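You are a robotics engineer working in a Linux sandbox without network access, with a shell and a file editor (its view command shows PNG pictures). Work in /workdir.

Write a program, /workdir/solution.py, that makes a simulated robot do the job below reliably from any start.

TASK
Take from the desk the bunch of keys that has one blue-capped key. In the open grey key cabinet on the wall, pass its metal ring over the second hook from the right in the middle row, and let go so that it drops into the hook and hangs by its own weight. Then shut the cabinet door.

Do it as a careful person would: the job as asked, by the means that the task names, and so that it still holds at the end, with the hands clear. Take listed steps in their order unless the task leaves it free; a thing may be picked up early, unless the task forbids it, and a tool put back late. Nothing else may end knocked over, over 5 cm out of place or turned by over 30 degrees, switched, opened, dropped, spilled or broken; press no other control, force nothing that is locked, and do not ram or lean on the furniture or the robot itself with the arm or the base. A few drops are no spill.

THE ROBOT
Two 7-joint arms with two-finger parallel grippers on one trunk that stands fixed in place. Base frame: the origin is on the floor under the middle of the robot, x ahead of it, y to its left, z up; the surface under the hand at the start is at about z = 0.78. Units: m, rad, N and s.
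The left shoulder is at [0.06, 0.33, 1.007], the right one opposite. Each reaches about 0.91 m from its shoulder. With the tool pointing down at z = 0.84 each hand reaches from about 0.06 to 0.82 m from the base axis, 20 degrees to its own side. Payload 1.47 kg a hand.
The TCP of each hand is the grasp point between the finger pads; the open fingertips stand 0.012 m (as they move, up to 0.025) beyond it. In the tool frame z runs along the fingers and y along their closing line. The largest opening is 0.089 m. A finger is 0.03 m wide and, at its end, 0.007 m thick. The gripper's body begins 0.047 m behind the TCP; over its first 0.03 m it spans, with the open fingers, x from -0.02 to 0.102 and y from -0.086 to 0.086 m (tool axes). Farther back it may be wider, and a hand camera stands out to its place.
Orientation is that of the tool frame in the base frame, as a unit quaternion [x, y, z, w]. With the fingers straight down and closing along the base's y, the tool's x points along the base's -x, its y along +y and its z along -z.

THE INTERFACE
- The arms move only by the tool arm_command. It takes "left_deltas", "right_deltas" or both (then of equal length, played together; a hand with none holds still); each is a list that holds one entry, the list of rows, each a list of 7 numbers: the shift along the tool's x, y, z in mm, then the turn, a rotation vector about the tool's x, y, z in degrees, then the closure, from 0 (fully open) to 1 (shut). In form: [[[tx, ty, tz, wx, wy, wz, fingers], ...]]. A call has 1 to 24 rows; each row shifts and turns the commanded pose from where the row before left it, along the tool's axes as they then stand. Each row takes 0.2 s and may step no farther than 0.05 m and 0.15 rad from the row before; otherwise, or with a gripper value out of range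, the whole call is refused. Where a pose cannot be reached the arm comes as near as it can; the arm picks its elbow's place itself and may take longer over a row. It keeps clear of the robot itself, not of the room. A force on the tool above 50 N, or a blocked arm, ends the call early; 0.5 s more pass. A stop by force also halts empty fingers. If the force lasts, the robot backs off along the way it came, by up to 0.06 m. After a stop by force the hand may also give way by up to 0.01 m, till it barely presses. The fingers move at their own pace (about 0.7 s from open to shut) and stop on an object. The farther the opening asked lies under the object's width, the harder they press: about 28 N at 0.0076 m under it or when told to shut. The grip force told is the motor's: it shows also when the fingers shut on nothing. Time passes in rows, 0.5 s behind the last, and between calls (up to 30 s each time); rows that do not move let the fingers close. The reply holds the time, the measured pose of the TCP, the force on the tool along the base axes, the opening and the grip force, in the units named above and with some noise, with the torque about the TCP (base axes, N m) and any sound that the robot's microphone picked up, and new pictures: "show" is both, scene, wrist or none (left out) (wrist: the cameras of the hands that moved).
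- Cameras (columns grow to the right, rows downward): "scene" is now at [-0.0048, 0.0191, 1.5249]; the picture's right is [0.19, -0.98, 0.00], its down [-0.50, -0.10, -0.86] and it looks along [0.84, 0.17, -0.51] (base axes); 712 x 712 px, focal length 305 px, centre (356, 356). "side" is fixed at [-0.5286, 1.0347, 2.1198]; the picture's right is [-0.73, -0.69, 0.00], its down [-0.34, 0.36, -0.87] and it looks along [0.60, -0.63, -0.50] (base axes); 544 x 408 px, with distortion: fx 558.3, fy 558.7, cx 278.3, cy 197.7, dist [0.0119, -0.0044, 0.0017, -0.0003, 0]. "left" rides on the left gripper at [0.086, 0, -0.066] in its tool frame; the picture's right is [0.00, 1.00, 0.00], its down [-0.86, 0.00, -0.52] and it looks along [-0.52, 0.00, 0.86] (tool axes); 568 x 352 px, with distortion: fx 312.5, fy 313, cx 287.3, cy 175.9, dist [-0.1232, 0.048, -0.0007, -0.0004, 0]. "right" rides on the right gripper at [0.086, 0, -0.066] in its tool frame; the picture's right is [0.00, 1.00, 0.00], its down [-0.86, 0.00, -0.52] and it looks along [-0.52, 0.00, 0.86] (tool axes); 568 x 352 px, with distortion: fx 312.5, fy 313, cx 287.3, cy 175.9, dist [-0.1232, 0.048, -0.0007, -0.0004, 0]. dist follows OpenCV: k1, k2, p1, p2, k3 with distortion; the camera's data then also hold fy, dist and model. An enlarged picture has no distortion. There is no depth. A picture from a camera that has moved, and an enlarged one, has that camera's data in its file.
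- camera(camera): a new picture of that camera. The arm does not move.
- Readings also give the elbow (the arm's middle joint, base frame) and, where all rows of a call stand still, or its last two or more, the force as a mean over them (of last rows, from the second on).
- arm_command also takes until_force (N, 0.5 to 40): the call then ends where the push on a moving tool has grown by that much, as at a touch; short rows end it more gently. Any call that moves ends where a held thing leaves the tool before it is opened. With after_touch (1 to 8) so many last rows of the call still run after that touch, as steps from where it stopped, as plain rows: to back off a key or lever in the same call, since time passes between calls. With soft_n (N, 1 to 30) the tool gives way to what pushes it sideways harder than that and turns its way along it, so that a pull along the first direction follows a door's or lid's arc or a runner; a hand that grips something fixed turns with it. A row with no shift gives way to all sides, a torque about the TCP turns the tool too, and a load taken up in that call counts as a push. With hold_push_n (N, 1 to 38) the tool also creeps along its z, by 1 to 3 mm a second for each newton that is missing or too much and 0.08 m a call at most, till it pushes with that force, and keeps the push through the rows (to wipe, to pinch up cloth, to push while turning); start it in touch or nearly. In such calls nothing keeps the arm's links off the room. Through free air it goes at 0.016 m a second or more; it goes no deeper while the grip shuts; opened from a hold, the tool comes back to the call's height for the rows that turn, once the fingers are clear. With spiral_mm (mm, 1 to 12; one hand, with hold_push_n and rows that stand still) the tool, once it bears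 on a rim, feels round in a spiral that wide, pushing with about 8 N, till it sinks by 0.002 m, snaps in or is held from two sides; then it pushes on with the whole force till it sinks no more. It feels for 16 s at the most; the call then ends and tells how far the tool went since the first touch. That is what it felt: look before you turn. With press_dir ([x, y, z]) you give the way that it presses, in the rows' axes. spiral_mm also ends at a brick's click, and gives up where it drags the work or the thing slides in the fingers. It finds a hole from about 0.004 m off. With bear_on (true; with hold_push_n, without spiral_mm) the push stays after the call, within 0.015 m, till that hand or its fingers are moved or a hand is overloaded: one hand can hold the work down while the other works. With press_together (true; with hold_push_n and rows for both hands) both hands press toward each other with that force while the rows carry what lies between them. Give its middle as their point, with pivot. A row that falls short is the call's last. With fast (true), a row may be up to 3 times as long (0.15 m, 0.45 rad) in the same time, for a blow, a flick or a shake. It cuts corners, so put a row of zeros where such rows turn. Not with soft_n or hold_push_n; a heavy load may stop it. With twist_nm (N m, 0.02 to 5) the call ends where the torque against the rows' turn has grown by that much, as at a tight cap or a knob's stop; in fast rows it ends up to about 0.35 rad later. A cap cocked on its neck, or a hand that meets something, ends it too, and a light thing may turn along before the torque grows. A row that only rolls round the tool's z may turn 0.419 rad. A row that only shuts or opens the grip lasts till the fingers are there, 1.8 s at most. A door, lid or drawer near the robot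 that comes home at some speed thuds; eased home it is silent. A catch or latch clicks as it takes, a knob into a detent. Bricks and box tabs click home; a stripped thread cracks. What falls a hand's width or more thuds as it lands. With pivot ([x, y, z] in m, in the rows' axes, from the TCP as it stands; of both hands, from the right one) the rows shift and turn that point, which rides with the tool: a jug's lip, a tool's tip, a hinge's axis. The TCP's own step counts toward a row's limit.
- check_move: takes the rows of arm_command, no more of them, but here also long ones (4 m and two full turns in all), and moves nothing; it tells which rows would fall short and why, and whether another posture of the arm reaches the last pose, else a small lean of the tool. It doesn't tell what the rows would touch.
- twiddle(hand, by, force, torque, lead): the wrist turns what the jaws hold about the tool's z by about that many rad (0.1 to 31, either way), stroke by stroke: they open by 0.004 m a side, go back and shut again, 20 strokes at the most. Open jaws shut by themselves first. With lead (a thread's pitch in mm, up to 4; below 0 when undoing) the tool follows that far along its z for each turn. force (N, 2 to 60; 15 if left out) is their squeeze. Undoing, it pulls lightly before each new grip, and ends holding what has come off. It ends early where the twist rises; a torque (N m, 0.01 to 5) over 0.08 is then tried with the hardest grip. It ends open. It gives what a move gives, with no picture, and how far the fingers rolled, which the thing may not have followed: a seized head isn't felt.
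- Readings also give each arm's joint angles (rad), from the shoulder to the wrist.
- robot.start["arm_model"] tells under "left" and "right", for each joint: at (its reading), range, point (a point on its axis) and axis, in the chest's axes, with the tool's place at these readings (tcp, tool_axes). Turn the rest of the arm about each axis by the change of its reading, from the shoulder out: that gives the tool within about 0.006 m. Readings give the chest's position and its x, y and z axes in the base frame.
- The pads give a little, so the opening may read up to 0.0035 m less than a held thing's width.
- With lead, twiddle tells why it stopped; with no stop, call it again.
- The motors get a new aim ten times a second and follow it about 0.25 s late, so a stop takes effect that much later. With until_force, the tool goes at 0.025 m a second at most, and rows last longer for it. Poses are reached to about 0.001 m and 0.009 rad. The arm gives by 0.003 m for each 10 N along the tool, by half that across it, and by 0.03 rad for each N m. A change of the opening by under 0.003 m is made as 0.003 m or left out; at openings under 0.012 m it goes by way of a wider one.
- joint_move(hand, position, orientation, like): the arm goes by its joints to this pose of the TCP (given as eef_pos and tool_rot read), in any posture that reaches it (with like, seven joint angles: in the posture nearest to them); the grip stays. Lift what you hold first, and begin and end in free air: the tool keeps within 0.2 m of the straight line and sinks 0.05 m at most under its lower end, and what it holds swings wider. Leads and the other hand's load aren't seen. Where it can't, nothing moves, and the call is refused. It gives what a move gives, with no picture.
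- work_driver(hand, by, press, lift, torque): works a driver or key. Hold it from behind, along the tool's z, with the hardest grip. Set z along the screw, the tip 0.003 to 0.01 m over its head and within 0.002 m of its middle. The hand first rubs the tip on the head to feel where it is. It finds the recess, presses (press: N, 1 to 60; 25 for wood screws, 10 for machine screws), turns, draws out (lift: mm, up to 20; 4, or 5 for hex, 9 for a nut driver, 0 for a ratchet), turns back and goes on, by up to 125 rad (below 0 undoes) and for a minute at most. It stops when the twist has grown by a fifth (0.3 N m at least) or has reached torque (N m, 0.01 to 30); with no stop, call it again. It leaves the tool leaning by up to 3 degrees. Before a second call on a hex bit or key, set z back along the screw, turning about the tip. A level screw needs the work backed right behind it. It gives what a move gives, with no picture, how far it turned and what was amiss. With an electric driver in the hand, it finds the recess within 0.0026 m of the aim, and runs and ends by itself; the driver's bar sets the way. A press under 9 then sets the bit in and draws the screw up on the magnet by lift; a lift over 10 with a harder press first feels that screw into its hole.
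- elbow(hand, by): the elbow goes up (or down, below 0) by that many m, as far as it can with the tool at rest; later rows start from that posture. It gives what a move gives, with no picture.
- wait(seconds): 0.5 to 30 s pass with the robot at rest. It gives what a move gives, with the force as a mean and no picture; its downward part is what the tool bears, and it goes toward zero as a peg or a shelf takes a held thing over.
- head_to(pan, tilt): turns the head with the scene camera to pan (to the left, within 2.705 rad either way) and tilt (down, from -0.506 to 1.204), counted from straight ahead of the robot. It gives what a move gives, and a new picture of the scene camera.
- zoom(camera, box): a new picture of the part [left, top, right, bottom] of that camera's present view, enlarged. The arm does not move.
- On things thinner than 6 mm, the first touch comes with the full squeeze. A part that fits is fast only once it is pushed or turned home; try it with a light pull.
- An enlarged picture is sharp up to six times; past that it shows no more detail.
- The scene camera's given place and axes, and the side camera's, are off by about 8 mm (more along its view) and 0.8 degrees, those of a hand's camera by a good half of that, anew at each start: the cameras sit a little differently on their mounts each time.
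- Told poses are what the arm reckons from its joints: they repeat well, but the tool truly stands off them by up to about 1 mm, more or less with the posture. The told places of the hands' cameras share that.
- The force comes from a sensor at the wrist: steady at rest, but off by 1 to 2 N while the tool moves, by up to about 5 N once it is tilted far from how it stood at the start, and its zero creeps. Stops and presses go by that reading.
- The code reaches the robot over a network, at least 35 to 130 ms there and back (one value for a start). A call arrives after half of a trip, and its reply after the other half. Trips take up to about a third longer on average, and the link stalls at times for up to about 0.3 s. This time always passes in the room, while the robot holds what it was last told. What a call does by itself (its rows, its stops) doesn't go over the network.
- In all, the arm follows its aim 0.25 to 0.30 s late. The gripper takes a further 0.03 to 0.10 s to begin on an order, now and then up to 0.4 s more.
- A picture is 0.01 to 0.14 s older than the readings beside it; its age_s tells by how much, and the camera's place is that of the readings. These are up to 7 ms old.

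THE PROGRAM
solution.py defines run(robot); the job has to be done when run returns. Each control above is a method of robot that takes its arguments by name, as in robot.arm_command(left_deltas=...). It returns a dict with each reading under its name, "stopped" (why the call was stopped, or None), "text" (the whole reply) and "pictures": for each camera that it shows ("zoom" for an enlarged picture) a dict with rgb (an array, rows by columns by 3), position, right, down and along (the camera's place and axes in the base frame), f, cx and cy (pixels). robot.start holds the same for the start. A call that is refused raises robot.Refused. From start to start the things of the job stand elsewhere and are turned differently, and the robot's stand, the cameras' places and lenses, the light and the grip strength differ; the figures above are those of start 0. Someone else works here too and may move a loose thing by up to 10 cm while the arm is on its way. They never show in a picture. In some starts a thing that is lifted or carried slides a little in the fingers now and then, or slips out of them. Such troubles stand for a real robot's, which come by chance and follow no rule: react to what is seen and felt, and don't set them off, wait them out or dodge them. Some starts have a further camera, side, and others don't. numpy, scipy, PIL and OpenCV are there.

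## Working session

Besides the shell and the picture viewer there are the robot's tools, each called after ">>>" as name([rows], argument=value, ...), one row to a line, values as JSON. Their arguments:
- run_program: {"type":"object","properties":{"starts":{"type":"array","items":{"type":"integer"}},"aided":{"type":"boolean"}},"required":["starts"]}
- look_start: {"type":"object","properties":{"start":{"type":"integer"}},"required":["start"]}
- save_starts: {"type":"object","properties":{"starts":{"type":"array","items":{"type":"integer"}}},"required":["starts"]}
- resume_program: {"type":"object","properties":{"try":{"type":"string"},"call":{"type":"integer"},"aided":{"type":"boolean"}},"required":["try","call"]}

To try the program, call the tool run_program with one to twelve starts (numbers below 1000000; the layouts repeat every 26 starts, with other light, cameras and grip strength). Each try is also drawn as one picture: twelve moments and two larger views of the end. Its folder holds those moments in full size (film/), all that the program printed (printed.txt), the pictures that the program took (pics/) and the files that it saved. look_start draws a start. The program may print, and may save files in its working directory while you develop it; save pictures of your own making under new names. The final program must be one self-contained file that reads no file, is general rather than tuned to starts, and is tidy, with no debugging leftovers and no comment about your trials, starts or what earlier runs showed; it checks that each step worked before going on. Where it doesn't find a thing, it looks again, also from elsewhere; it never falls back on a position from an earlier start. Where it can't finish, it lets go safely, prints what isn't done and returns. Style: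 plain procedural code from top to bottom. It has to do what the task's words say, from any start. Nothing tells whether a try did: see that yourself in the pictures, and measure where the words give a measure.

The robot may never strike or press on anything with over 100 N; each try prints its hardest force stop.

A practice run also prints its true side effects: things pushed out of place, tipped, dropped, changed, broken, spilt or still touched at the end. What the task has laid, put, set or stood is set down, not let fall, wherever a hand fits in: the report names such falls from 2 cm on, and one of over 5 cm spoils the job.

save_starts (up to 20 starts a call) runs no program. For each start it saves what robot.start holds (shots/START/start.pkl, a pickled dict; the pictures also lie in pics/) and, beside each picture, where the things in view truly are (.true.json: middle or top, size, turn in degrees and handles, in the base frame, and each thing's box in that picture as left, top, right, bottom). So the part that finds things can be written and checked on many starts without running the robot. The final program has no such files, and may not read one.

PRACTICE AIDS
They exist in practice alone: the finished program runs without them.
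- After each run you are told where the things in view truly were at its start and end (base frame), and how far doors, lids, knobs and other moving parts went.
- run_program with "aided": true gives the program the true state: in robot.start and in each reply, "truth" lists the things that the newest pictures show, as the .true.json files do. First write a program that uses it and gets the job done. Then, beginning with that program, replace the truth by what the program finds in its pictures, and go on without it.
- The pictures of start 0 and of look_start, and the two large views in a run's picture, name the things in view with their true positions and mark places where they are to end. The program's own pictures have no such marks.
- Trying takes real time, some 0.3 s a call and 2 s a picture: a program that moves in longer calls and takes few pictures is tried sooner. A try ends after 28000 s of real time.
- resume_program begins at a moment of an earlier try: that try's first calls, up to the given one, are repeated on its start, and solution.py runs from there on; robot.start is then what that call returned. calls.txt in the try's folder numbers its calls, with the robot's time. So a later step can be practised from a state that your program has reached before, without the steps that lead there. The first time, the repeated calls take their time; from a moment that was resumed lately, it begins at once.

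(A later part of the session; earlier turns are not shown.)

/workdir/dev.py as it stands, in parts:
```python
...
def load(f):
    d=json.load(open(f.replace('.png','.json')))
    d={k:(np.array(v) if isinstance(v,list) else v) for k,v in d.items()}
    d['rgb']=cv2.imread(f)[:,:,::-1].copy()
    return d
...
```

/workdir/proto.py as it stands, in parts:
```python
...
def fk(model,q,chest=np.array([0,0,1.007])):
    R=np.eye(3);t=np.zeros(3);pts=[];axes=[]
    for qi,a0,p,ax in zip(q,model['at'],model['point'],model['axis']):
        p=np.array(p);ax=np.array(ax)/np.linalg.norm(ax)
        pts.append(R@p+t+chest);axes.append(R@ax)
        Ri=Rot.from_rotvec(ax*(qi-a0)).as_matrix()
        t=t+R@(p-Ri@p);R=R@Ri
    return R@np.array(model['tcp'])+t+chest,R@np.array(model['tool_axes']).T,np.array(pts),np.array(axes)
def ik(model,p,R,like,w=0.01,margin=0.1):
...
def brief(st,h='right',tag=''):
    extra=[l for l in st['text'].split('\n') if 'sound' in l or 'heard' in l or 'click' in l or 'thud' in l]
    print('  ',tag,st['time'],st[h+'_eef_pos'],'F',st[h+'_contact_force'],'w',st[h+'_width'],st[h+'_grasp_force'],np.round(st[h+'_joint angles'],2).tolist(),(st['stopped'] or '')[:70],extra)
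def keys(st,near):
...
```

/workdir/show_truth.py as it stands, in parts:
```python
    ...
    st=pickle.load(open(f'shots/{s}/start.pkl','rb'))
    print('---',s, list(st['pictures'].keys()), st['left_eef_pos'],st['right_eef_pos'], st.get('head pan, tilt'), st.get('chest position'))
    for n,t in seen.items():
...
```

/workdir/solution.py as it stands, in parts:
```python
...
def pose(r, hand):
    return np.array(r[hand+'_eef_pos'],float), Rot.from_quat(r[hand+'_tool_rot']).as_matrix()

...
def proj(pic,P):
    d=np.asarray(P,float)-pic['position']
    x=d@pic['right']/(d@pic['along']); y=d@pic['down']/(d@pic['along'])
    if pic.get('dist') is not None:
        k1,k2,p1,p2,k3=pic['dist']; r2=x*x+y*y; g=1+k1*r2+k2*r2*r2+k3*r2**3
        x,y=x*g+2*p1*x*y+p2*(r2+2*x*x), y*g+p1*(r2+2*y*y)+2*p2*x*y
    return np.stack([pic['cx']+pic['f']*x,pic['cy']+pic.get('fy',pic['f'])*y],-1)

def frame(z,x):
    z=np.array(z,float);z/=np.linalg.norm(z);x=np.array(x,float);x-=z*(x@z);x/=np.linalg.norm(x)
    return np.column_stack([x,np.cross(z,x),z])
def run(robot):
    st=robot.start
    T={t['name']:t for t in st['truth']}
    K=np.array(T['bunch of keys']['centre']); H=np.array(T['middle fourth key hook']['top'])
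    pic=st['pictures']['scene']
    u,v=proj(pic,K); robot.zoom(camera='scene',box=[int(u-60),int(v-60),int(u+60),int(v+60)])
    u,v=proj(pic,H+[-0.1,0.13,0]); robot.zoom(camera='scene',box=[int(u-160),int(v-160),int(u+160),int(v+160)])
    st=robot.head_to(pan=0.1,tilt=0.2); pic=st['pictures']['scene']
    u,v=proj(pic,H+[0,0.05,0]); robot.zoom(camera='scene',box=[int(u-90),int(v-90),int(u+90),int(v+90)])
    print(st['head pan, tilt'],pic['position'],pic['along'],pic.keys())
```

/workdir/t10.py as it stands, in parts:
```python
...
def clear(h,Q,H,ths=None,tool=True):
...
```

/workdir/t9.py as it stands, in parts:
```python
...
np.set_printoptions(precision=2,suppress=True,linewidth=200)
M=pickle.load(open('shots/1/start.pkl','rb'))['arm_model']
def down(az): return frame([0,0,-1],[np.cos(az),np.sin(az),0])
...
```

```bash
cd /workdir && cat > main.py <<'E'
"""Hang the bunch with the blue-capped key on its hook in the key cabinet and shut the door.

Things are found by fitting their outlines to the edges in the pictures. A pose is a pair
(place, turn) in the base frame. Outlines are written in mm, everything else is in m and rad.

Cabinet frame: origin at the wanted hook, x into the wall, z up.
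Keys frame: origin under the middle of the ring, x along the middle blade, z out of the upper face.
"""
import cv2
import numpy as np
from numpy.linalg import norm
from scipy.optimize import least_squares
from scipy.spatial.transform import Rotation

DESK = 0.78
SIDE = {"left": 1, "right": -1}
NARROW, SHUT = 0.83, 1.0                    # closures: just clear of a blade, and gripping
TIP = 0.025                                 # nearly shut fingertips stand this far beyond the TCP
GRIP = np.array([0.0518, 0, TIP])           # the TCP on the middle blade, in the keys frame
FACING = np.diag([-1.0, 1, -1])             # the tool's axes there: its camera is over the ring
RING = np.array([0, 0, 0.004])              # middle of the ring, in the keys frame
HANGING = np.array([[0.0, 0, -1], [0, -1, 0], [-1, 0, 0]])  # hanging keys, in the cabinet frame
HINGE = np.array([-0.056, 0.202, -0.008])   # middle of the door's axis, in the cabinet frame
ELBOW_IN = [-1.0, 0.5, 1.0, 2.0, -0.4, 1.0]  # postures that keep clear of the joints' limits,
ELBOW_UP = [0.0, -0.3, 0.0, 2.2, 1.2, 1.3]   # the first joint counted from the wrist's bearing

now = {}            # the latest readings
camera_error = {}   # for each hand, how far its camera is off its told place, in tool axes


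# Geometry

def about_z(angles):
    return Rotation.from_rotvec(np.multiply.outer(angles, [0, 0, 1])).as_matrix()


def about_y(angles):
    return Rotation.from_rotvec(np.multiply.outer(angles, [0, 1, 0])).as_matrix()


def bearing(vector):
    return np.arctan2(vector[1], vector[0])


def aim(yaw, dip):
    """Tool axes with the camera on top and the fingers toward yaw, dip below the level."""
    return about_z(yaw) @ about_y(dip) @ np.array([[0.0, 0, 1], [0, -1, 0], [1, 0, 0]])


def around(place, extent, pitch):
    """A grid of places."""
    axes = [p * np.arange(-round(e / p), round(e / p) + 1) for e, p in np.broadcast(extent, np.ones(3) * pitch)]
    return place + np.stack(np.meshgrid(*axes), -1).reshape(-1, 3)


# Outlines

def outline(corners, spacing, radius=0.0):
    """Rows of point, tangent and sideways shift along a line, or along both sides of a wire."""
    corners = np.asarray(corners, float)
    along = np.r_[0, np.cumsum(norm(np.diff(corners, axis=0), axis=1))]
    count = max(1, round(along[-1] / spacing))
    at = (np.arange(count) + 0.5) * along[-1] / count
    points, ahead = (np.column_stack([np.interp(s, along, c) for c in corners.T]) for s in (at, at + 0.01))
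    sides = (-radius, radius) if radius else (0.0,)
    return np.vstack([np.column_stack([points, (ahead - points) * 100, np.full(count, s)]) for s in sides]) / 1000


def arc(x, y, radius, first, last):
    angles = np.radians(np.linspace(first, last, 25))
    return list(zip(x + radius * np.cos(angles), y + radius * np.sin(angles)))


def on_key(key, points):
    """Points on the upper (1), middle (0) or lower (-1) key of the fan, in the keys frame."""
    return np.array([(x, y, 4.2 + 2.2 * key) for x, y in points]) @ about_z(np.radians(31.5 * key)).T


def keys_outline():
    head = (arc(10, -7.2, 4, 180, 270) + arc(24.2, -7.2, 4, 270, 360)
            + arc(24.2, 7.2, 4, 0, 90) + arc(10, 7.2, 4, 90, 180))
    blade = [(32, 4.3), (54, 4.3), (56.5, 2), (56.5, -1), (53, -3.6), (32, -4.2)]
    parts = [outline(on_key(0, arc(0, 0, 12.5, 75, 300)), 1.2, 0.65),
             outline(on_key(1, head + head[:1]), 1.2), outline(on_key(1, arc(13.2, 0, 3.7, 0, 360)), 2),
             outline(on_key(0, head[10:50]), 1.5), outline(on_key(-1, head[:50]), 1.2)]
    for key in (1, 0, -1):
        parts += [outline(on_key(key, blade), 1.5), outline(on_key(key, [(32, 1), (54, 1)]), 3, 0.6)]
    return np.vstack(parts)


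def case_outline():
    left, right, top, bottom, board = 202.5, -97.5, 171, -189.6, 11
    parts = [outline([(-37, left - b, top - b), (-37, right + b, top - b),
                      (-37, right + b, bottom + b), (-37, left - b, bottom + b)], 7) for b in (0, board)]
    parts.append(outline([(17.4, right + board, 0), (17.4, right + board, bottom + board),
                          (17.4, left - board, bottom + board)], 7))
    rails = [outline([(12.5, left - 14, row + z), (12.5, right + 14, row + z)], 7)
             for row in (110, 0, -110) for z in (7, 27)]
    return np.vstack(parts + rails)


def hooks_outline():
    hook = np.array([(13, 0, 18), (8, 0, 17), (8, 0, 2), (5, 0, -1.5), (-5, 0, -0.8), (-13.3, 0, 7.1)])
    return np.vstack([outline(hook + [0, 52.5 * column, row], 3 if row else 1.5, 1.5)
                      for row in (110, 0, -110) for column in range(-1, 4)])


def fingers_outline(opening):
    lines = [[(13.9, 3.3, 25.1), (13.9, 7, 25.1)], [(13.9, 7.3, 24), (13.9, 7.5, 8)],
             [(9.8, 9.3, 11.3), (9.8, 13, 11.3)], [(9.8, 13.4, 10), (9.8, 13.5, -10)],
             [(11, 0.3, 23), (-12, 0, 23)], [(-13, 0, 20), (-13, 0, 0)]]
    return np.vstack([outline((np.array(line) + [0, opening * 500, 0]) * [1, side, 1], spacing)
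                      for line, spacing in zip(lines, (0.25, 1.5, 0.25, 1.5, 2, 2)) for side in (1, -1)])


KEYS = keys_outline()
CAPS = np.array([on_key(1, [(22, -6), (24, 0), (22, 6), (16, 8), (16, -8)]),
                 on_key(-1, [(10, -7), (13, -8), (16, -8), (19, -8.5), (22, -9)])]) / 1000
CASE = case_outline()
CABINET = np.vstack([CASE, hooks_outline()])
DOOR = np.vstack([outline([(x, -20, 180), (x, -300, 180), (x, -300, -180), (x, -20, -180)], 8) for x in (1, 17)])


# Pictures

def project(pic, points):
    """Column, row and depth of points."""
    d = points - pic["position"]
    depth = np.maximum(d @ pic["along"], 1e-3)
    x, y = d @ pic["right"] / depth, d @ pic["down"] / depth
    if pic.get("dist") is not None:
        k1, k2, p1, p2, k3 = pic["dist"]
        r2 = np.minimum(x * x + y * y, 2.0)
        gain = 1 + r2 * (k1 + r2 * (k2 + r2 * k3))
        x, y = (x * gain + 2 * p1 * x * y + p2 * (r2 + 2 * x * x),
                y * gain + 2 * p2 * x * y + p1 * (r2 + 2 * y * y))
    return pic["cx"] + pic["f"] * x, pic["cy"] + pic.get("fy", pic["f"]) * y, depth


def on_level(pic, u, v, height):
    """The place at this height that a pixel shows."""
    lens = np.array([[pic["f"], 0, pic["cx"]], [0, pic.get("fy", pic["f"]), pic["cy"]], [0, 0, 1]])
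    x, y = cv2.undistortPoints(np.array([[[u, v]]], float), lens, pic.get("dist")).ravel()
    ray = x * pic["right"] + y * pic["down"] + pic["along"]
    return pic["position"] + ray * (height - pic["position"][2]) / min(ray[2], -1e-3)


def sample(image, u, v):
    u, v = (np.clip(np.atleast_2d(a), -9, 9999).astype(np.float32) for a in (u, v))
    return cv2.remap(image, u, v, cv2.INTER_LINEAR)


def blueness(pic, blur):
    red, green, blue = np.log(cv2.GaussianBlur(pic["rgb"].astype(np.float32), (0, 0), blur) + 15).transpose(2, 0, 1)
    return blue - np.maximum(red, green)


def edge_field(pic):
    """Edge strength against its surroundings, as a vector at twice the edge's angle."""
    image = cv2.GaussianBlur(np.log(pic["rgb"].astype(np.float32) + 20), (0, 0), 0.8)
    gx, gy = (cv2.Sobel(image, cv2.CV_32F, *order) / 8 for order in ((1, 0), (0, 1)))
    size = np.sqrt((gx * gx + gy * gy).mean(2)) + 1e-6
    scale = size * (1.5 * cv2.GaussianBlur(size, (0, 0), 2.5) + 0.02)
    return np.dstack([(gx * gx - gy * gy).mean(2) / scale, 2 * (gx * gy).mean(2) / scale])


def edges(pic, model, places, turns):
    """Pixels and normals of an outline, for each of some poses."""
    back = np.swapaxes(turns, -1, -2)
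    points = places[..., None, :] + model[:, :3] @ back
    u, v, depth = project(pic, points)
    u2, v2, _ = project(pic, points + model[:, 3:6] @ back)
    length = np.hypot(u2 - u, v2 - v) + 1e-9
    nu, nv = (v - v2) / length, (u2 - u) / length
    shift = model[:, 6] * pic["f"] / depth
    return u + nu * shift, v + nv * shift, nu, nv


def support(field, u, v, nu, nv):
    found = sample(field, u, v)
    return found[..., 0] * (nu * nu - nv * nv) + found[..., 1] * 2 * nu * nv


def refine(pic, field, model, place, turn, spread):
    """Draw an outline onto the edges near it. spread is the doubt in its shift and turn, in its own axes."""
    step, probes = np.zeros(6), np.vstack([np.zeros(6), 0.01 * np.eye(6)])
    for reach in [*np.geomspace(5, 1, 16), 1, 1, 1]:
        moves = (step + probes) * spread
        places, turns = place + moves[:, :3] @ turn.T, turn @ Rotation.from_rotvec(moves[:, 3:]).as_matrix()
        u, v, nu, nv = edges(pic, model, places, turns)
        slope = 100 * ((u[1:] - u[0]) * nu[0] + (v[1:] - v[0]) * nv[0])
        across = np.linspace(-2.5, 2.5, 31)[:, None] * reach
        pull = np.maximum(support(field, u[0] + across * nu[0], v[0] + across * nv[0], nu[0], nv[0]), 0) ** 2
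        pull *= np.exp(-0.5 * (across / reach) ** 2)
        offset = (pull * across).sum(0) / (pull.sum(0) + 1e-9)
        weighted = slope * pull.max(0) / (pull.max(0) + 0.3) / (2 * reach) ** 2
        step += np.linalg.solve(weighted @ slope.T + np.eye(6), weighted @ offset - step)
    rows, columns = field.shape[:2]
    in_view = ((u[0] > 0) & (u[0] < columns) & (v[0] > 0) & (v[0] < rows)).sum()
    return support(field, u[0], v[0], nu[0], nv[0]).sum() / max(in_view, 0.4 * len(model)), places[0], turns[0]


def match(pic, model, places, turns, spread, least):
    """The pose that fits best, starting from every place with every turn; None if it scores under least."""
    field = edge_field(pic)
    coarse, sparse = cv2.GaussianBlur(field, (0, 0), 2), model[::max(1, len(model) // 150)]
    places, turns = np.repeat(places, len(turns), axis=0), np.tile(turns, (len(places), 1, 1))
    scores = np.concatenate([support(coarse, *edges(pic, sparse, places[i:i + 999], turns[i:i + 999])).mean(1)
                             for i in range(0, len(places), 999)])
    fits = [refine(pic, field, model, places[i], turns[i], np.array(spread)) for i in np.argsort(-scores)[:10]]
    score, place, turn = max(fits, key=lambda fit: fit[0])
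    return (place, turn) if score > least else None


def match_keys(pic, places, turns, tilt=0.06):
    """The pose of a bunch with one blue cap, whichever face is up, or None."""
    keys = match(pic, KEYS, places, turns, [0.005, 0.005, 0.008, tilt, tilt, 0.1], 0.33)
    if keys is None:
        return None
    caps = np.median(sample(blueness(pic, 0.6), *project(pic, keys[0] + CAPS @ keys[1].T)[:2]), axis=1)
    return keys if caps.max() > 0.1 and np.ptp(caps) > 0.2 else None


def spot_keys(pic, heights):
    """Try the bluest spots of a picture for the bunch, lying at one of these heights."""
    blue = blueness(pic, 1.5)
    for _ in range(5):
        v, u = np.unravel_index(blue.argmax(), blue.shape)
        for height in heights:
            spot = on_level(pic, u, v, height)
            keys = match_keys(pic, around(spot, [0.03, 0.03, 0], 0.003), about_z(np.radians(np.arange(0, 360, 6))), 0.15)
            if keys:
                return keys
        cv2.circle(blue, (int(u), int(v)), int(0.03 * pic["f"] / min(project(pic, spot)[2], 1.5)), -9, -1)
    return None


# The robot

def order(control, **arguments):
    reply = control(**arguments)
    now.update(reply)
    now["clicked"] = now.get("clicked") or "click" in reply["text"]
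    return reply


def picture(reply, camera):
    return {name: np.asarray(value) if isinstance(value, (list, tuple)) else value
            for name, value in reply["pictures"][camera].items()}


def pose(hand):
    return np.array(now[hand + "_eef_pos"]), Rotation.from_quat(now[hand + "_tool_rot"]).as_matrix()


def holding(hand):
    return now[hand + "_width"] > 0.003 and now[hand + "_grasp_force"] > 5


def shoulder(hand):
    return np.array(now["chest position"]) + now["arm_model"][hand]["point"][0]


def tool_at(hand, joints):
    """The tool's pose at these joint angles."""
    model = now["arm_model"][hand]
    place, turn = np.array(model["tcp"]), np.array(model["tool_axes"]).T
    swings = Rotation.from_rotvec(np.array(model["axis"]) * (joints - model["at"])[:, None]).as_matrix()
    for point, swung in zip(model["point"][::-1], swings[::-1]):
        place, turn = point + swung @ (place - point), swung @ turn
    return place + now["chest position"], turn


def posture(hand, place, turn, like):
    """Joint angles for a pose, near to a liked posture and off the joints' limits."""
    low, high = np.array(now["arm_model"][hand]["range"]).T + [[0.2], [-0.2]]
    liked = np.array(like)
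    liked[0] -= SIDE[hand] * bearing(place - 0.25 * turn[:, 2] - shoulder(hand))

    def misfit(joints):
        got_place, got_turn = tool_at(hand, joints)
        return np.r_[3 * (got_place - place), Rotation.from_matrix(got_turn @ turn.T).as_rotvec(),
                     0.003 * (joints[:6] - liked)]

    fits = [least_squares(misfit, np.clip(np.r_[liked, roll], low + 0.01, high - 0.01), bounds=(low, high))
            for roll in (-2, 0, 2)]
    return min(fits, key=lambda fit: fit.cost).x


def glide(robot, hand, poses, grip, step=0.035, **options):
    """Go straight from pose to pose. Tells whether the last one was reached without a stop."""
    place, turn = pose(hand)
    rows = []
    for goal, facing in poses:
        spin = Rotation.from_matrix(turn.T @ facing).as_rotvec()
        count = int(max(norm(goal - place) / step, norm(spin) / 0.12)) + 1
        for _ in range(count):
            rows.append(np.r_[turn.T @ (goal - place) / count * 1000, np.degrees(spin / count), grip].tolist())
            turn = turn @ Rotation.from_rotvec(spin / count).as_matrix()
        place = goal
    for first in range(0, len(rows), 24):
        if order(robot.arm_command, **{hand + "_deltas": [rows[first:first + 24]]}, **options)["stopped"]:
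            return False
    return norm(pose(hand)[0] - place) < 0.008


def nudge(robot, hand, shift, grip, step=0.035, **options):
    place, turn = pose(hand)
    return glide(robot, hand, [(place + shift, turn)], grip, step, **options)


def set_fingers(robot, hand, grip):
    order(robot.arm_command, **{hand + "_deltas": [[[0, 0, 0, 0, 0, 0, grip]] * 2]})


def swing(robot, hand, place, turn, grip, like=ELBOW_IN):
    """Go through free air to a pose, ending in a good posture where the arm finds a way to it."""
    joints = posture(hand, place, turn, like)
    try:
        return not order(robot.joint_move, hand=hand, position=place.tolist(), like=joints.tolist(),
                         orientation=Rotation.from_matrix(turn).as_quat().tolist())["stopped"]
    except robot.Refused:
        start, first = pose(hand)[0], np.array(now[hand + "_joint angles"])
        way = [(start + (place - start) * part, tool_at(hand, first + (joints - first) * part)[1])
               for part in (0.25, 0.5, 0.75)]
        return glide(robot, hand, way + [(place, turn)], grip)


def travel(robot, hand, place, grip=NARROW):
    """Go to a place with the fingers down."""
    facing = aim(bearing(pose(hand)[1] @ [1, 0, 1]), np.pi / 2)
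    return any(glide(robot, hand, [(np.array(place), facing)], grip) for _ in range(2))


def park(robot, hand):
    return travel(robot, hand, [0.26, 0.46 * SIDE[hand], 1.12])


def hand_view(robot, hand):
    """A picture from a hand. Its camera's true place is taken once from where the fingers show."""
    pic = picture(order(robot.camera, camera=hand), hand)
    place, turn = pose(hand)
    if hand not in camera_error and 0.012 < now[hand + "_width"] < 0.018:
        fingers = match(pic, fingers_outline(now[hand + "_width"]), around(place, 0.013, 0.001), turn[None],
                        [0.004] * 3 + [0.001] * 3, 0.75)
        if fingers:
            camera_error[hand] = turn.T @ (fingers[0] - place)
    pic["position"] = pic["position"] - turn @ camera_error.get(hand, np.zeros(3))
    return pic


def head_view(robot, place):
    """A picture with the head turned toward a place."""
    line = place - now["chest position"] - [0, 0, 0.53]
    tilt = np.clip(np.arctan2(-line[2], norm(line[:2])), -0.5, 1.2)
    return picture(order(robot.head_to, pan=float(bearing(line)), tilt=float(tilt)), "scene")


def close_view(robot, pic, place, radius):
    """The part of the head's present view that shows this far around a place."""
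    u, v, depth = project(pic, place)
    rows, columns = pic["rgb"].shape[:2]
    half = int(min(radius * pic["f"] / depth, rows / 2))
    u, v = int(np.clip(u, half, columns - half)), int(np.clip(v, half, rows - half))
    return picture(order(robot.zoom, camera="scene", box=[u - half, v - half, u + half, v + half]), "zoom")


# Finding things

def upright(found):
    return found and (found[0], about_z(bearing(found[1][:, 0])))


def find_cabinet(robot):
    for y in (0, 0.5, -0.5):
        middle = np.array([0.8, y, 1.38])
        pic = head_view(robot, middle)
        rough = match(pic, CASE, around(middle, [0.2, 0.32, 0.16], [0.025, 0.008, 0.008]),
                      about_z([-0.15, 0, 0.15]), [0.015, 0.012, 0.012, 0.02, 0.02, 0.06], 0.5)
        if rough:
            pic = close_view(robot, pic, rough[0] + [0, 0.05, 0], 0.26)
            cabinet = match(pic, CABINET, around(rough[0], [0.03, 0.012, 0.012], [0.01, 0.003, 0.003]), rough[1][None],
                            [0.012, 0.012, 0.012, 0.02, 0.02, 0.04], 0.45)
            if cabinet:
                return upright(cabinet)
    return None


def find_keys(robot, hand, cabinet):
    """Search the desk with the head, then from above with the hand; on things that stand on it, too."""
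    hook, wall = cabinet
    patches = [hook * [1, 1, 0] + wall @ [x, y, DESK] for y in (-0.05, 0.25, -0.35) for x in (-0.45, -0.17)]
    levels = DESK + np.array([0, 0.035, 0.08])
    for heights in (levels[:1], levels[1:]):
        for patch in patches:
            keys = spot_keys(close_view(robot, head_view(robot, patch), patch, 0.21), heights)
            if keys:
                return keys
    travel(robot, hand, [0.32, 0.1 * SIDE[hand], 1.05])
    for x, y in ((-0.4, 0), (-0.25, 0), (-0.25, -0.2), (-0.4, -0.2), (-0.4, 0.15)):
        place = hook * [1, 1, 0] + wall @ [x, y, DESK + 0.2]
        if swing(robot, hand, place, wall @ aim(0, 0.8), NARROW):
            keys = spot_keys(hand_view(robot, hand), levels)
            if keys:
                return keys
    return None


def keys_in_hand(pic, hand):
    place, turn = pose(hand)
    turns = turn @ FACING @ about_y(np.linspace(-0.6, 0.6, 9))
    return match_keys(pic, around(place - turn @ FACING @ GRIP, 0.021, 0.003), turns, 0.12)


def cabinet_from_hand(pic, cabinet, doubt):
    return upright(match(pic, CABINET, around(cabinet[0], doubt, doubt / 10), cabinet[1][None],
                         [0.008, 0.008, 0.008, 0.015, 0.015, 0.02], 0.22))


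def door_angle(robot, cabinet):
    """How far the door stands open, or None if no open door shows."""
    hinge = cabinet[0] + cabinet[1] @ HINGE
    pic = close_view(robot, head_view(robot, hinge), hinge + [-0.1, -0.05, 0], 0.36)
    door = match(pic, DOOR, around(hinge, 0.024, 0.004), cabinet[1] @ about_z(-np.radians(np.arange(15, 130, 3))),
                 [0.01, 0.01, 0.01, 0.01, 0.01, 0.04], 0.45)
    angle = door and -bearing(cabinet[1].T @ door[1][:, 0])
    return angle if angle and angle > 0.2 else None


# The steps

def over_keys(keys, ahead, height):
    """The tool's pose above the grip, moved ahead toward the ring. Keys that lie about flat count as flat."""
    place, turn = keys
    blade = place + turn @ (GRIP * [1, 1, 0])
    if turn[2, 2] > np.cos(0.12):
        turn = about_z(bearing(turn[:, 0]))
    return blade + turn @ [-ahead, 0, TIP + height], turn @ FACING


def pick_up(robot, hand, keys):
    """Grip the middle blade by its edges, looking anew at each height. Returns where the keys lay, or None."""
    for _ in range(6):
        place, turn = over_keys(keys, 0.025, 0.11)
        if not swing(robot, hand, place, turn, NARROW):
            return None
        level = DESK if keys[0][2] < DESK + 0.015 else keys[0][2]
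        keys = spot_keys(hand_view(robot, hand), [level])
        if keys is None:
            nudge(robot, hand, 0.06 * turn[:, 0] + [0, 0, 0.08], NARROW)
            keys = spot_keys(hand_view(robot, hand), [level])
        if keys is None:
            return None
        low = over_keys(keys, 0, 0.022)
        if norm((low[0] - place)[:2]) > 0.07 or low[1][:, 0] @ turn[:, 0] < np.cos(0.2):
            continue
        glide(robot, hand, [over_keys(keys, 0, 0.09)], NARROW)
        if glide(robot, hand, [low], NARROW, until_force=5):
            seen = match_keys(hand_view(robot, hand), around(keys[0], [0.012, 0.012, 0.006], 0.002), keys[1][None])
            if seen and pinch(robot, hand, seen):
                return seen
        nudge(robot, hand, -0.09 * pose(hand)[1][:, 2], NARROW)
    return None


def pinch(robot, hand, keys):
    """From just above the keys: set the fingertips down on both sides of the blade, shut them and lift."""
    glide(robot, hand, [over_keys(keys, 0, 0.012)], NARROW, until_force=5)
    glide(robot, hand, [over_keys(keys, 0, -0.005)], NARROW, 0.0015, until_force=3)
    seen = keys_in_hand(hand_view(robot, hand), hand)
    place, turn = pose(hand)
    if seen is None or any(abs(turn.T @ (seen[0] + seen[1] @ GRIP - place)) > [0.005, 0.003, 0.005]):
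        return False
    nudge(robot, hand, -0.0003 * turn[:, 2], NARROW)
    set_fingers(robot, hand, SHUT)
    if not 0.006 < now[hand + "_width"] < 0.011:
        set_fingers(robot, hand, NARROW)
        return False
    nudge(robot, hand, [0, 0, 0.04], SHUT, 0.008)
    return holding(hand)


def put_back(robot, hand, keys):
    """Lay the held keys down where they lay."""
    swing(robot, hand, *over_keys(keys, 0, 0.11), SHUT)
    glide(robot, hand, [over_keys(keys, 0, -0.005)], SHUT, 0.004, until_force=3)
    set_fingers(robot, hand, NARROW)
    nudge(robot, hand, [0, 0, 0.11], NARROW)


def hanging_turn(hand, hook):
    """Level tool axes, square to the wall as far as the reach allows."""
    line = hook - shoulder(hand)
    share, dip = (np.interp(norm(line), [0.92, 0.95], ends) for ends in ([0.55, 0.9], [0, -0.1]))
    return aim(share * bearing(line), dip)


def ring_at(cabinet, x, z, ring, turn):
    """The tool's pose that brings the ring's middle (given in the tool frame) to x, z in the cabinet frame."""
    return cabinet[0] + cabinet[1] @ [x, 0, z] - turn @ ring, turn


def survey(robot, hand, cabinet, doubt):
    """The cabinet's pose and the ring's middle in the tool frame, from one picture; None if either is amiss."""
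    for _ in range(2):
        pic = hand_view(robot, hand)
        seen, keys = cabinet_from_hand(pic, cabinet, doubt), keys_in_hand(pic, hand)
        place, turn = pose(hand)
        if seen and keys and holding(hand) and keys[1][:, 0] @ turn[:, 0] < -np.cos(0.5):
            return seen, turn.T @ (keys[0] + keys[1] @ RING - place)
        if not holding(hand) or not nudge(robot, hand, [0, 0, 0.002], SHUT, until_force=3):
            break
    return None


def hang(robot, hand, cabinet):
    """Bring the ring before the hook, pass it over and let go. Returns the cabinet as last seen, and success."""
    turn = hanging_turn(hand, cabinet[0])
    ring = FACING @ (RING - GRIP)
    for x, z, doubt in ((-0.15, 0.05, 0.04), (-0.05, 0.008, 0.012)):
        seen = glide(robot, hand, [ring_at(cabinet, x, z, ring, turn)], SHUT, 0.03) and survey(robot, hand, cabinet, doubt)
        if not seen:
            return cabinet, False
        cabinet, ring = seen
    for _ in range(4):
        glide(robot, hand, [ring_at(cabinet, -0.027, 0.005, ring, turn)], SHUT, 0.008)
        seen = survey(robot, hand, cabinet, 0.008)
        if not seen:
            break
        cabinet, ring = seen
        way = [ring_at(cabinet, x, z, ring, turn) for x, z in ((-0.022, 0.005), (-0.014, 0.005), (-0.005, -0.0025),
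                                                               (-0.002, -0.0025))]
        glide(robot, hand, way, SHUT, 0.003, until_force=4)
        if ring_on_hook(robot, hand, cabinet):
            set_fingers(robot, hand, NARROW)
            nudge(robot, hand, -0.065 * turn[:, 2], NARROW, 0.008)
            return cabinet, keys_hang(robot, hand, cabinet)
        glide(robot, hand, way[1::-1], SHUT, 0.003, until_force=8)
    return cabinet, False


def ring_on_hook(robot, hand, cabinet):
    """See that the hook stands in the ring, feel that it bears the ring, and rise just clear of it."""
    seen = survey(robot, hand, cabinet, 0.008)
    if not seen:
        return False
    (hook, wall), ring = seen
    place, turn = pose(hand)
    x, y, z = wall.T @ (place + turn @ ring - hook)
    if not (-0.0085 < x < 0.006 and abs(y) < 0.006 and -0.011 < z < 0.005):
        return False
    nudge(robot, hand, [0, 0, -0.015 - z], SHUT, 0.001, until_force=2)
    felt = now["stopped"] and holding(hand)
    nudge(robot, hand, [0, 0, 0.003], SHUT)
    return felt


def keys_hang(robot, hand, cabinet):
    hook, wall = cabinet
    seat = hook + wall @ [0, 0, -0.01]
    for _ in range(3):
        order(robot.wait, seconds=1)
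        keys = match_keys(hand_view(robot, hand), around(seat, 0.012, 0.003),
                          wall @ about_z(np.linspace(-0.5, 0.5, 5)) @ HANGING, 0.2)
        if keys and norm(keys[0] + keys[1] @ RING - seat) < 0.012:
            return True
        nudge(robot, hand, [0, 0, 0.01], NARROW)
    return False


def at_door(cabinet, angle, gap, turn):
    """The tool's pose with the fingertips this far off the door's outer face, under its knob."""
    hook, wall = cabinet
    return hook + wall @ (HINGE + about_z(-angle) @ [-gap, -0.26, -0.152]) - TIP * turn[:, 2], turn


def push_door(robot, hand, cabinet, first, last, turn, like):
    """Come up to the door's outer face and walk it from one angle to another."""
    place, _ = at_door(cabinet, first, 0.055, turn)
    set_fingers(robot, hand, SHUT)
    way = [at_door(cabinet, angle, 0.008, turn) for angle in np.linspace(first, last, int((first - last) / 0.08) + 2)]
    return (swing(robot, hand, place + cabinet[1] @ [-0.07, 0.02, -0.06], turn, SHUT, like)
            and glide(robot, hand, [(place, turn)], SHUT) and glide(robot, hand, way, SHUT, 0.012))


def press_home(robot, cabinet, turn):
    """Ease the door home and press until its catch has taken."""
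    for force in (6, 15, 25, 36):
        glide(robot, "right", [at_door(cabinet, 0, -0.015, turn)], SHUT, 0.003, until_force=force)
        gap = (at_door(cabinet, 0, 0, turn)[0] - pose("right")[0]) @ cabinet[1][:, 0]
        if gap < 0.008 and now["clicked"]:
            return True
        nudge(robot, "right", -0.006 * cabinet[1][:, 0], SHUT)
    return gap < 0.008


def shut_door(robot, cabinet):
    """The left hand swings the door most of the way, the right one closes it."""
    handover, wall = np.radians(28), cabinet[1]
    for _ in range(3):
        angle = door_angle(robot, cabinet)
        if angle and angle > handover + 0.15:
            turn = wall @ aim(np.radians(-60), 0.2)
            push_door(robot, "left", cabinet, angle, handover, turn, ELBOW_UP)
            nudge(robot, "left", -0.09 * turn[:, 2], SHUT)
            park(robot, "left")
            continue
        turn = wall @ aim(np.radians(5), 0.2)
        now["clicked"] = False
        home = (push_door(robot, "right", cabinet, angle or 0.25, 0.12, turn, ELBOW_IN)
                and press_home(robot, cabinet, turn))
        nudge(robot, "right", -0.15 * wall[:, 0], SHUT)
        park(robot, "right")
        if home and door_angle(robot, cabinet) is None:
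            return True
    return False


def run(robot):
    now.clear()
    camera_error.clear()
    now.update(robot.start)

    cabinet = find_cabinet(robot)
    if cabinet is None:
        print("Not done: the key cabinet was not found, so nothing was moved.")
        return
    reach = {hand: norm(cabinet[0] - shoulder(hand)) for hand in SIDE}
    hand = "right" if reach["right"] < max(0.935, reach["left"] + 0.015) else "left"
    park(robot, "left" if hand == "right" else "right")

    hung = False
    for _ in range(6):
        keys = find_keys(robot, hand, cabinet)
        if keys is None:
            break
        travel(robot, hand, [0.32, 0.1 * SIDE[hand], 1.05])
        keys = pick_up(robot, hand, keys)
        ready = cabinet[0] * [1, 1, 0] + cabinet[1] @ [-0.38, 0, DESK + 0.2]
        if keys:
            nudge(robot, hand, [0, 0, 0.09], SHUT)
            if holding(hand) and swing(robot, hand, ready, aim(0.8 * bearing(ready - shoulder(hand)), np.pi / 2), SHUT):
                cabinet, hung = hang(robot, hand, cabinet)
        grip = SHUT if holding(hand) else NARROW
        depth = (pose(hand)[0] - ready) @ cabinet[1][:, 0]
        if pose(hand)[0][2] > cabinet[0][2] - 0.2 and depth > 0.2:
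            nudge(robot, hand, (0.2 - depth) * cabinet[1][:, 0], grip)
        travel(robot, hand, ready, grip)
        if holding(hand):
            put_back(robot, hand, keys)
        park(robot, hand)
        if hung:
            break

    if not hung:
        print("Not done: the keys do not hang on their hook, and the cabinet door was left open.")
    elif not shut_door(robot, cabinet):
        print("Not done: the keys hang on their hook, but the cabinet door is not shut.")
    else:
        print("Done: the keys hang on their hook and the cabinet door is shut.")
E
cat > tail.py <<'E'


# ---- practice only ----
import time as _t
np.set_printoptions(precision=1, suppress=True, linewidth=200)
_order, _match, _refine = order, match, refine
_best = [0]
_truth = {}
def order(control, **a):
    try:
        r = _order(control, **a)
    except Exception as e:
        print('REFUSED', control.__name__, str(e)[:200]); raise
    for t in r.get('truth', []) or []:
        if 'bunch' in t['name']: _truth.setdefault('keys', {})[t['name']] = t
        if t['name'] == 'key cabinet door': _truth['door'] = t['now']
        if t['name'] == 'middle fourth key hook': _truth['H'] = np.array(t['top'])
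    h = a.get('hand') or ('left' if 'left_deltas' in a else 'right' if 'right_deltas' in a else None)
    import sys
    f = sys._getframe(1); names = []
    while f and f.f_code.co_name != 'run' and len(names) < 4: names.append(f.f_code.co_name); f = f.f_back
    _truth['n'] = _truth.get('n', 0) + 1
    if h:
        heard = [l for l in r['text'].split('\n') if l.startswith('heard') or 'short' in l or 'reach' in l]
        print(f"{_truth['n']:3d} {r['time']:6.1f} {'<'.join(names)} {h[0]}", r[h + '_eef_pos'], 'F', r[h + '_contact_force'], 'w', r[h + '_width'], 'q', np.round(r[h + '_joint angles'], 1), (r['stopped'] or '')[8:90], *[x[:150] for x in heard])
    return r
def refine(*a):
    r = _refine(*a); _best[0] = max(_best[0], r[0]); return r
def match(pic, model, places, turns, spread, least):
    _best[0] = -1; t = _t.time()
    r = _match(pic, model, places, turns, spread, least)
    name = 'KEYS' if model is KEYS else 'CASE' if model is CASE else 'CAB' if model is CABINET else 'DOOR' if model is DOOR else 'FINGERS'
    s = f"      [{_truth.get('n')}] {name} {_best[0]:.2f}/{least} {_t.time()-t:.1f}s"
    if r:
        s += f" {r[0]*1000} rot {np.degrees(Rotation.from_matrix(r[1]).as_rotvec())}"
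        if name in ('CASE', 'CAB') and 'H' in _truth: s += f" ERR {(r[0]-_truth['H'])*1000}"
        if name == 'DOOR': s += f" true {_truth.get('door')}"
        if name == 'KEYS':
            c = r[0] + r[1] @ [0.0218, 0, 0.0035]
            for k in _truth.get('keys', {}).values():
                if norm(c - k['centre']) < 0.06: s += f" ERR {(c-k['centre'])*1000}"
            for h in SIDE:
                p, R = pose(h)
                if norm(p - r[0]) < 0.075: s += f" inhand {R.T@(r[0]+r[1]@GRIP-p)*1000} {np.degrees(Rotation.from_matrix((R@FACING).T@r[1]).as_rotvec())}"
    print(s)
    return r
_run = run
def run(robot):
    for t in robot.start.get('truth', []) or []:
        if t['name'] == 'middle fourth key hook': _truth['H'] = np.array(t['top'])
    _run(robot)
    print('cal', {h: e * 1000 for h, e in camera_error.items()}, 'calls', _truth['n'], 'time', now['time'])
E
cat main.py tail.py > solution.py; python3 -c "
import solution as s,pickle,numpy as np
s.now.update(pickle.load(open('shots/1/start.pkl','rb')))
print(s.tool_at('left',np.array(s.now['left_joint angles'])),s.pose('left'),s.aim(0,np.pi/2),s.aim(0,0))
import time;t=time.time();print(s.posture('right',np.array([.39,-.05,.98]),s.aim(.4,np.pi/2),s.ELBOW_IN),time.time()-t, np.linalg.det(s.HANGING))
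"
```

```text
(array([0.3, 0.3, 1.2]), array([[-1.,  0.,  0.],
       [ 0.,  1., -0.],
       [-0., -0., -1.]])) (array([0.3, 0.3, 1.2]), array([[-1.,  0.,  0.],
       [ 0.,  1., -0.],
       [-0., -0., -1.]])) [[ 1.  0.  0.]
 [ 0. -1.  0.]
 [ 0.  0. -1.]] [[ 0.  0.  1.]
 [ 0. -1.  0.]
 [ 1.  0.  0.]]
[-0.2 -0.2  0.8  2.1  0.2  1.1  0.2] 0.11054134368896484 1.0
```

>>> run_program(starts=[2], aided=true)

```text
start 2: the program ran to its end; ended at 163 s after 98 calls; force stops 0; side effects: none; picture: runs/008_start2/film.png
truly, at the start (base frame, m): bunch of keys middle [0.261, -0.058, 0.783], turned -83.0 degrees; middle fourth key hook top [0.766, -0.053, 1.388], turned -90.0 degrees; key cabinet door middle [0.563, 0.18, 1.38], turned to 105.0 degrees (shut 0.0, open 105.0); right code wheel middle [0.713, 0.39, 1.308], turned to 0.0 degrees (shut 0.0, open 300.0); middle code wheel middle [0.713, 0.45, 1.308], turned to 0.0 degrees (shut 0.0, open 300.0); key safe door middle [0.723, 0.449, 1.283], turned to 0.0 degrees (shut 0.0, open 110.0); alarm test key middle [0.355, 0.302, 0.806], slid to -0.0 (shut 0.0, open 0.002); alarm battery flap middle [0.407, 0.33, 0.805], turned to -0.0 degrees (shut 0.0, open 110.0); left code wheel middle [0.713, 0.51, 1.308], turned to 0.0 degrees (shut 0.0, open 300.0); carbon monoxide alarm middle [0.375, 0.33, 0.792], turned -90.0 degrees; alkaline battery middle [0.399, 0.328, 0.791], turned -90.0 degrees; key card middle [0.34, -0.34, 0.781], turned -104.0 degrees
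truly, at the end (base frame, m): bunch of keys middle [0.764, -0.053, 1.358], turned -177.0 degrees; middle fourth key hook top [0.766, -0.053, 1.388], turned -90.0 degrees; key cabinet door middle [0.563, 0.18, 1.38], turned to 105.0 degrees (shut 0.0, open 105.0); pen middle [0.36, 0.5, 0.785], turned -20.0 degrees; new key card middle [0.37, -0.48, 0.781], turned -82.0 degrees; alarm test key middle [0.355, 0.302, 0.806], slid to -0.0 (shut 0.0, open 0.002); key card middle [0.34, -0.34, 0.781], turned -104.0 degrees; carbon monoxide alarm middle [0.375, 0.33, 0.792], turned -90.0 degrees; alarm battery flap middle [0.407, 0.33, 0.805], turned to -0.0 degrees (shut 0.0, open 110.0); alkaline battery middle [0.399, 0.328, 0.791], turned -90.0 degrees; mug middle [0.328, -0.774, 0.896], turned -130.0 degrees; erase key middle [0.516, -0.486, 0.804], slid to -0.0 (shut 0.0, open 0.002); guest registration card middle [0.37, 0.66, 0.78], turned -86.0 degrees; write key middle [0.55, -0.486, 0.804], slid to -0.0 (shut 0.0, open 0.002); kettle lid middle [0.551, -0.785, 1.065], turned to -0.0 degrees (shut 0.0, open 82.0); nights dial middle [0.615, -0.47, 0.857], turned to 0.0 degrees (shut 0.0, open 200.0)
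truly, parts that move: key cabinet door turns from 0 (shut) to 105 (open) degrees: 105 at the start, 105 to 105 on the way, 105 at the end; right code wheel turns from 0 (shut) to 300 (open) degrees: 0 at the start, 0 to 0 on the way, 0 at the end; middle code wheel turns from 0 (shut) to 300 (open) degrees: 0 at the start, 0 to 0 on the way, 0 at the end; key safe door turns from 0 (shut) to 110 (open) degrees: 0 at the start, 0 to 0 on the way, 0 at the end; alarm test key slides from 0 (shut) to 2 (open) mm: -0 at the start, -0 to -0 on the way, -0 at the end; alarm battery flap turns from 0 (shut) to 110 (open) degrees: -0 at the start, -0 to -0 on the way, -0 at the end; left code wheel turns from 0 (shut) to 300 (open) degrees: 0 at the start, 0 to 0 on the way, 0 at the end; terminal C key slides from 0 (shut) to 2 (open) mm: -0 at the start, -0 to -0 on the way, -0 at the end
hut_door r [0.5435, -0.1127, 1.2359] F [-0.5, 0.2, 0.2] w 0.0 q [-0.1 -0.5  0.4  2.2 -1.5  0.2  1.7] 
 78  131.4 glide<<genexpr><travel<park r [0.2618, -0.4608, 1.1198] F [-0.1, -0.4, 0.5] w 0.0149 q [ 0.5 -1.  -0.5  2.2 -0.5  1.9  0. ] 
      [80] DOOR 0.92/0.45 2.6s [ 695.6  176.6 1369.4] rot [ -0.3   0.2 -13.6] true 105.0
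      [82] DOOR 0.92/0.45 2.1s [ 698.4  176.  1369.3] rot [ -0.3   0.2 -13.7] true 105.0
 83  138.9 set_fingers<push_door<shut_door r [0.2617, -0.4608, 1.1198] F [-0.2, 0.0, 0.2] w 0.0 q [ 0.5 -1.  -0.5  2.2 -0.5  1.9  0. ] 
 84  142.1 swing<push_door<shut_door r [0.5003, -0.0713, 1.1739] F [-0.6, 0.2, 0.0] w 0.0 q [-0.  -0.5  0.5  2.4 -1.6  0.3  2. ] 
 85  143.3 glide<push_door<shut_door r [0.5705, -0.0919, 1.2351] F [-0.8, 0.4, 0.4] w 0.0 q [-0.  -0.3  0.4  2.1 -1.5  0.2  1.7] 
 86  145.5 glide<push_door<shut_door r [0.6462, -0.1098, 1.2336] F [-0.5, -0.1, 0.0] w 0.0 q [-0.1 -0.1  0.4  1.9 -1.7  0.2  1.8] 
 87  150.0 glide<press_home<shut_door r [0.701, -0.1126, 1.235] F [-0.5, 0.1, 0.2] w 0.0 q [-0.1  0.1  0.4  1.7 -1.7  0.2  1.7] 
 88  150.8 glide<nudge<press_home<shut_door r [0.6949, -0.1128, 1.2336] F [-0.8, -0.3, 0.1] w 0.0 q [-0.1  0.1  0.4  1.7 -1.7  0.2  1.7] 
 89  151.8 glide<press_home<shut_door r [0.7001, -0.111, 1.2353] F [-0.7, -0.1, 0.1] w 0.0 q [-0.1  0.1  0.4  1.7 -1.7  0.2  1.7] 
 90  152.7 glide<nudge<press_home<shut_door r [0.6945, -0.1113, 1.2352] F [-0.4, 0.0, 0.0] w 0.0 q [-0.1  0.1  0.4  1.7 -1.7  0.2  1.7] 
 91  153.8 glide<press_home<shut_door r [0.7004, -0.1117, 1.2345] F [-0.6, -0.1, 0.2] w 0.0 q [-0.1  0.1  0.4  1.7 -1.7  0.2  1.7] 
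 92  154.6 glide<nudge<press_home<shut_door r [0.6947, -0.1121, 1.2339] F [-0.6, 0.1, 0.3] w 0.0 q [-0.1  0.1  0.4  1.7 -1.7  0.2  1.7] 
 93  155.6 glide<press_home<shut_door r [0.6998, -0.1119, 1.2346] F [-0.4, 0.2, 0.1] w 0.0 q [-0.1  0.1  0.4  1.7 -1.7  0.2  1.7] 
 94  156.6 glide<nudge<press_home<shut_door r [0.6933, -0.1118, 1.235] F [-0.5, -0.1, 0.1] w 0.0 q [-0.1  0.1  0.4  1.7 -1.7  0.2  1.7] 
 95  158.4 glide<nudge<shut_door r [0.5433, -0.1121, 1.2341] F [-0.5, 0.1, 0.3] w 0.0 q [-0.  -0.5  0.4  2.2 -1.5  0.2  1.7] 
 96  161.9 glide<<genexpr><travel<park r [0.2597, -0.4587, 1.1192] F [-0.2, 0.0, -0.2] w 0.0149 q [ 0.5 -1.  -0.5  2.2 -0.4  1.9  0. ] 
      [98] DOOR 0.92/0.45 1.9s [ 698.9  175.9 1369.3] rot [ -0.3   0.2 -13.8] true 105.0
Not done: the keys hang on their hook, but the cabinet door is not shut.
cal {'right': array([-3.1, -0.3,  1.8])} calls 98 time 163.0
```

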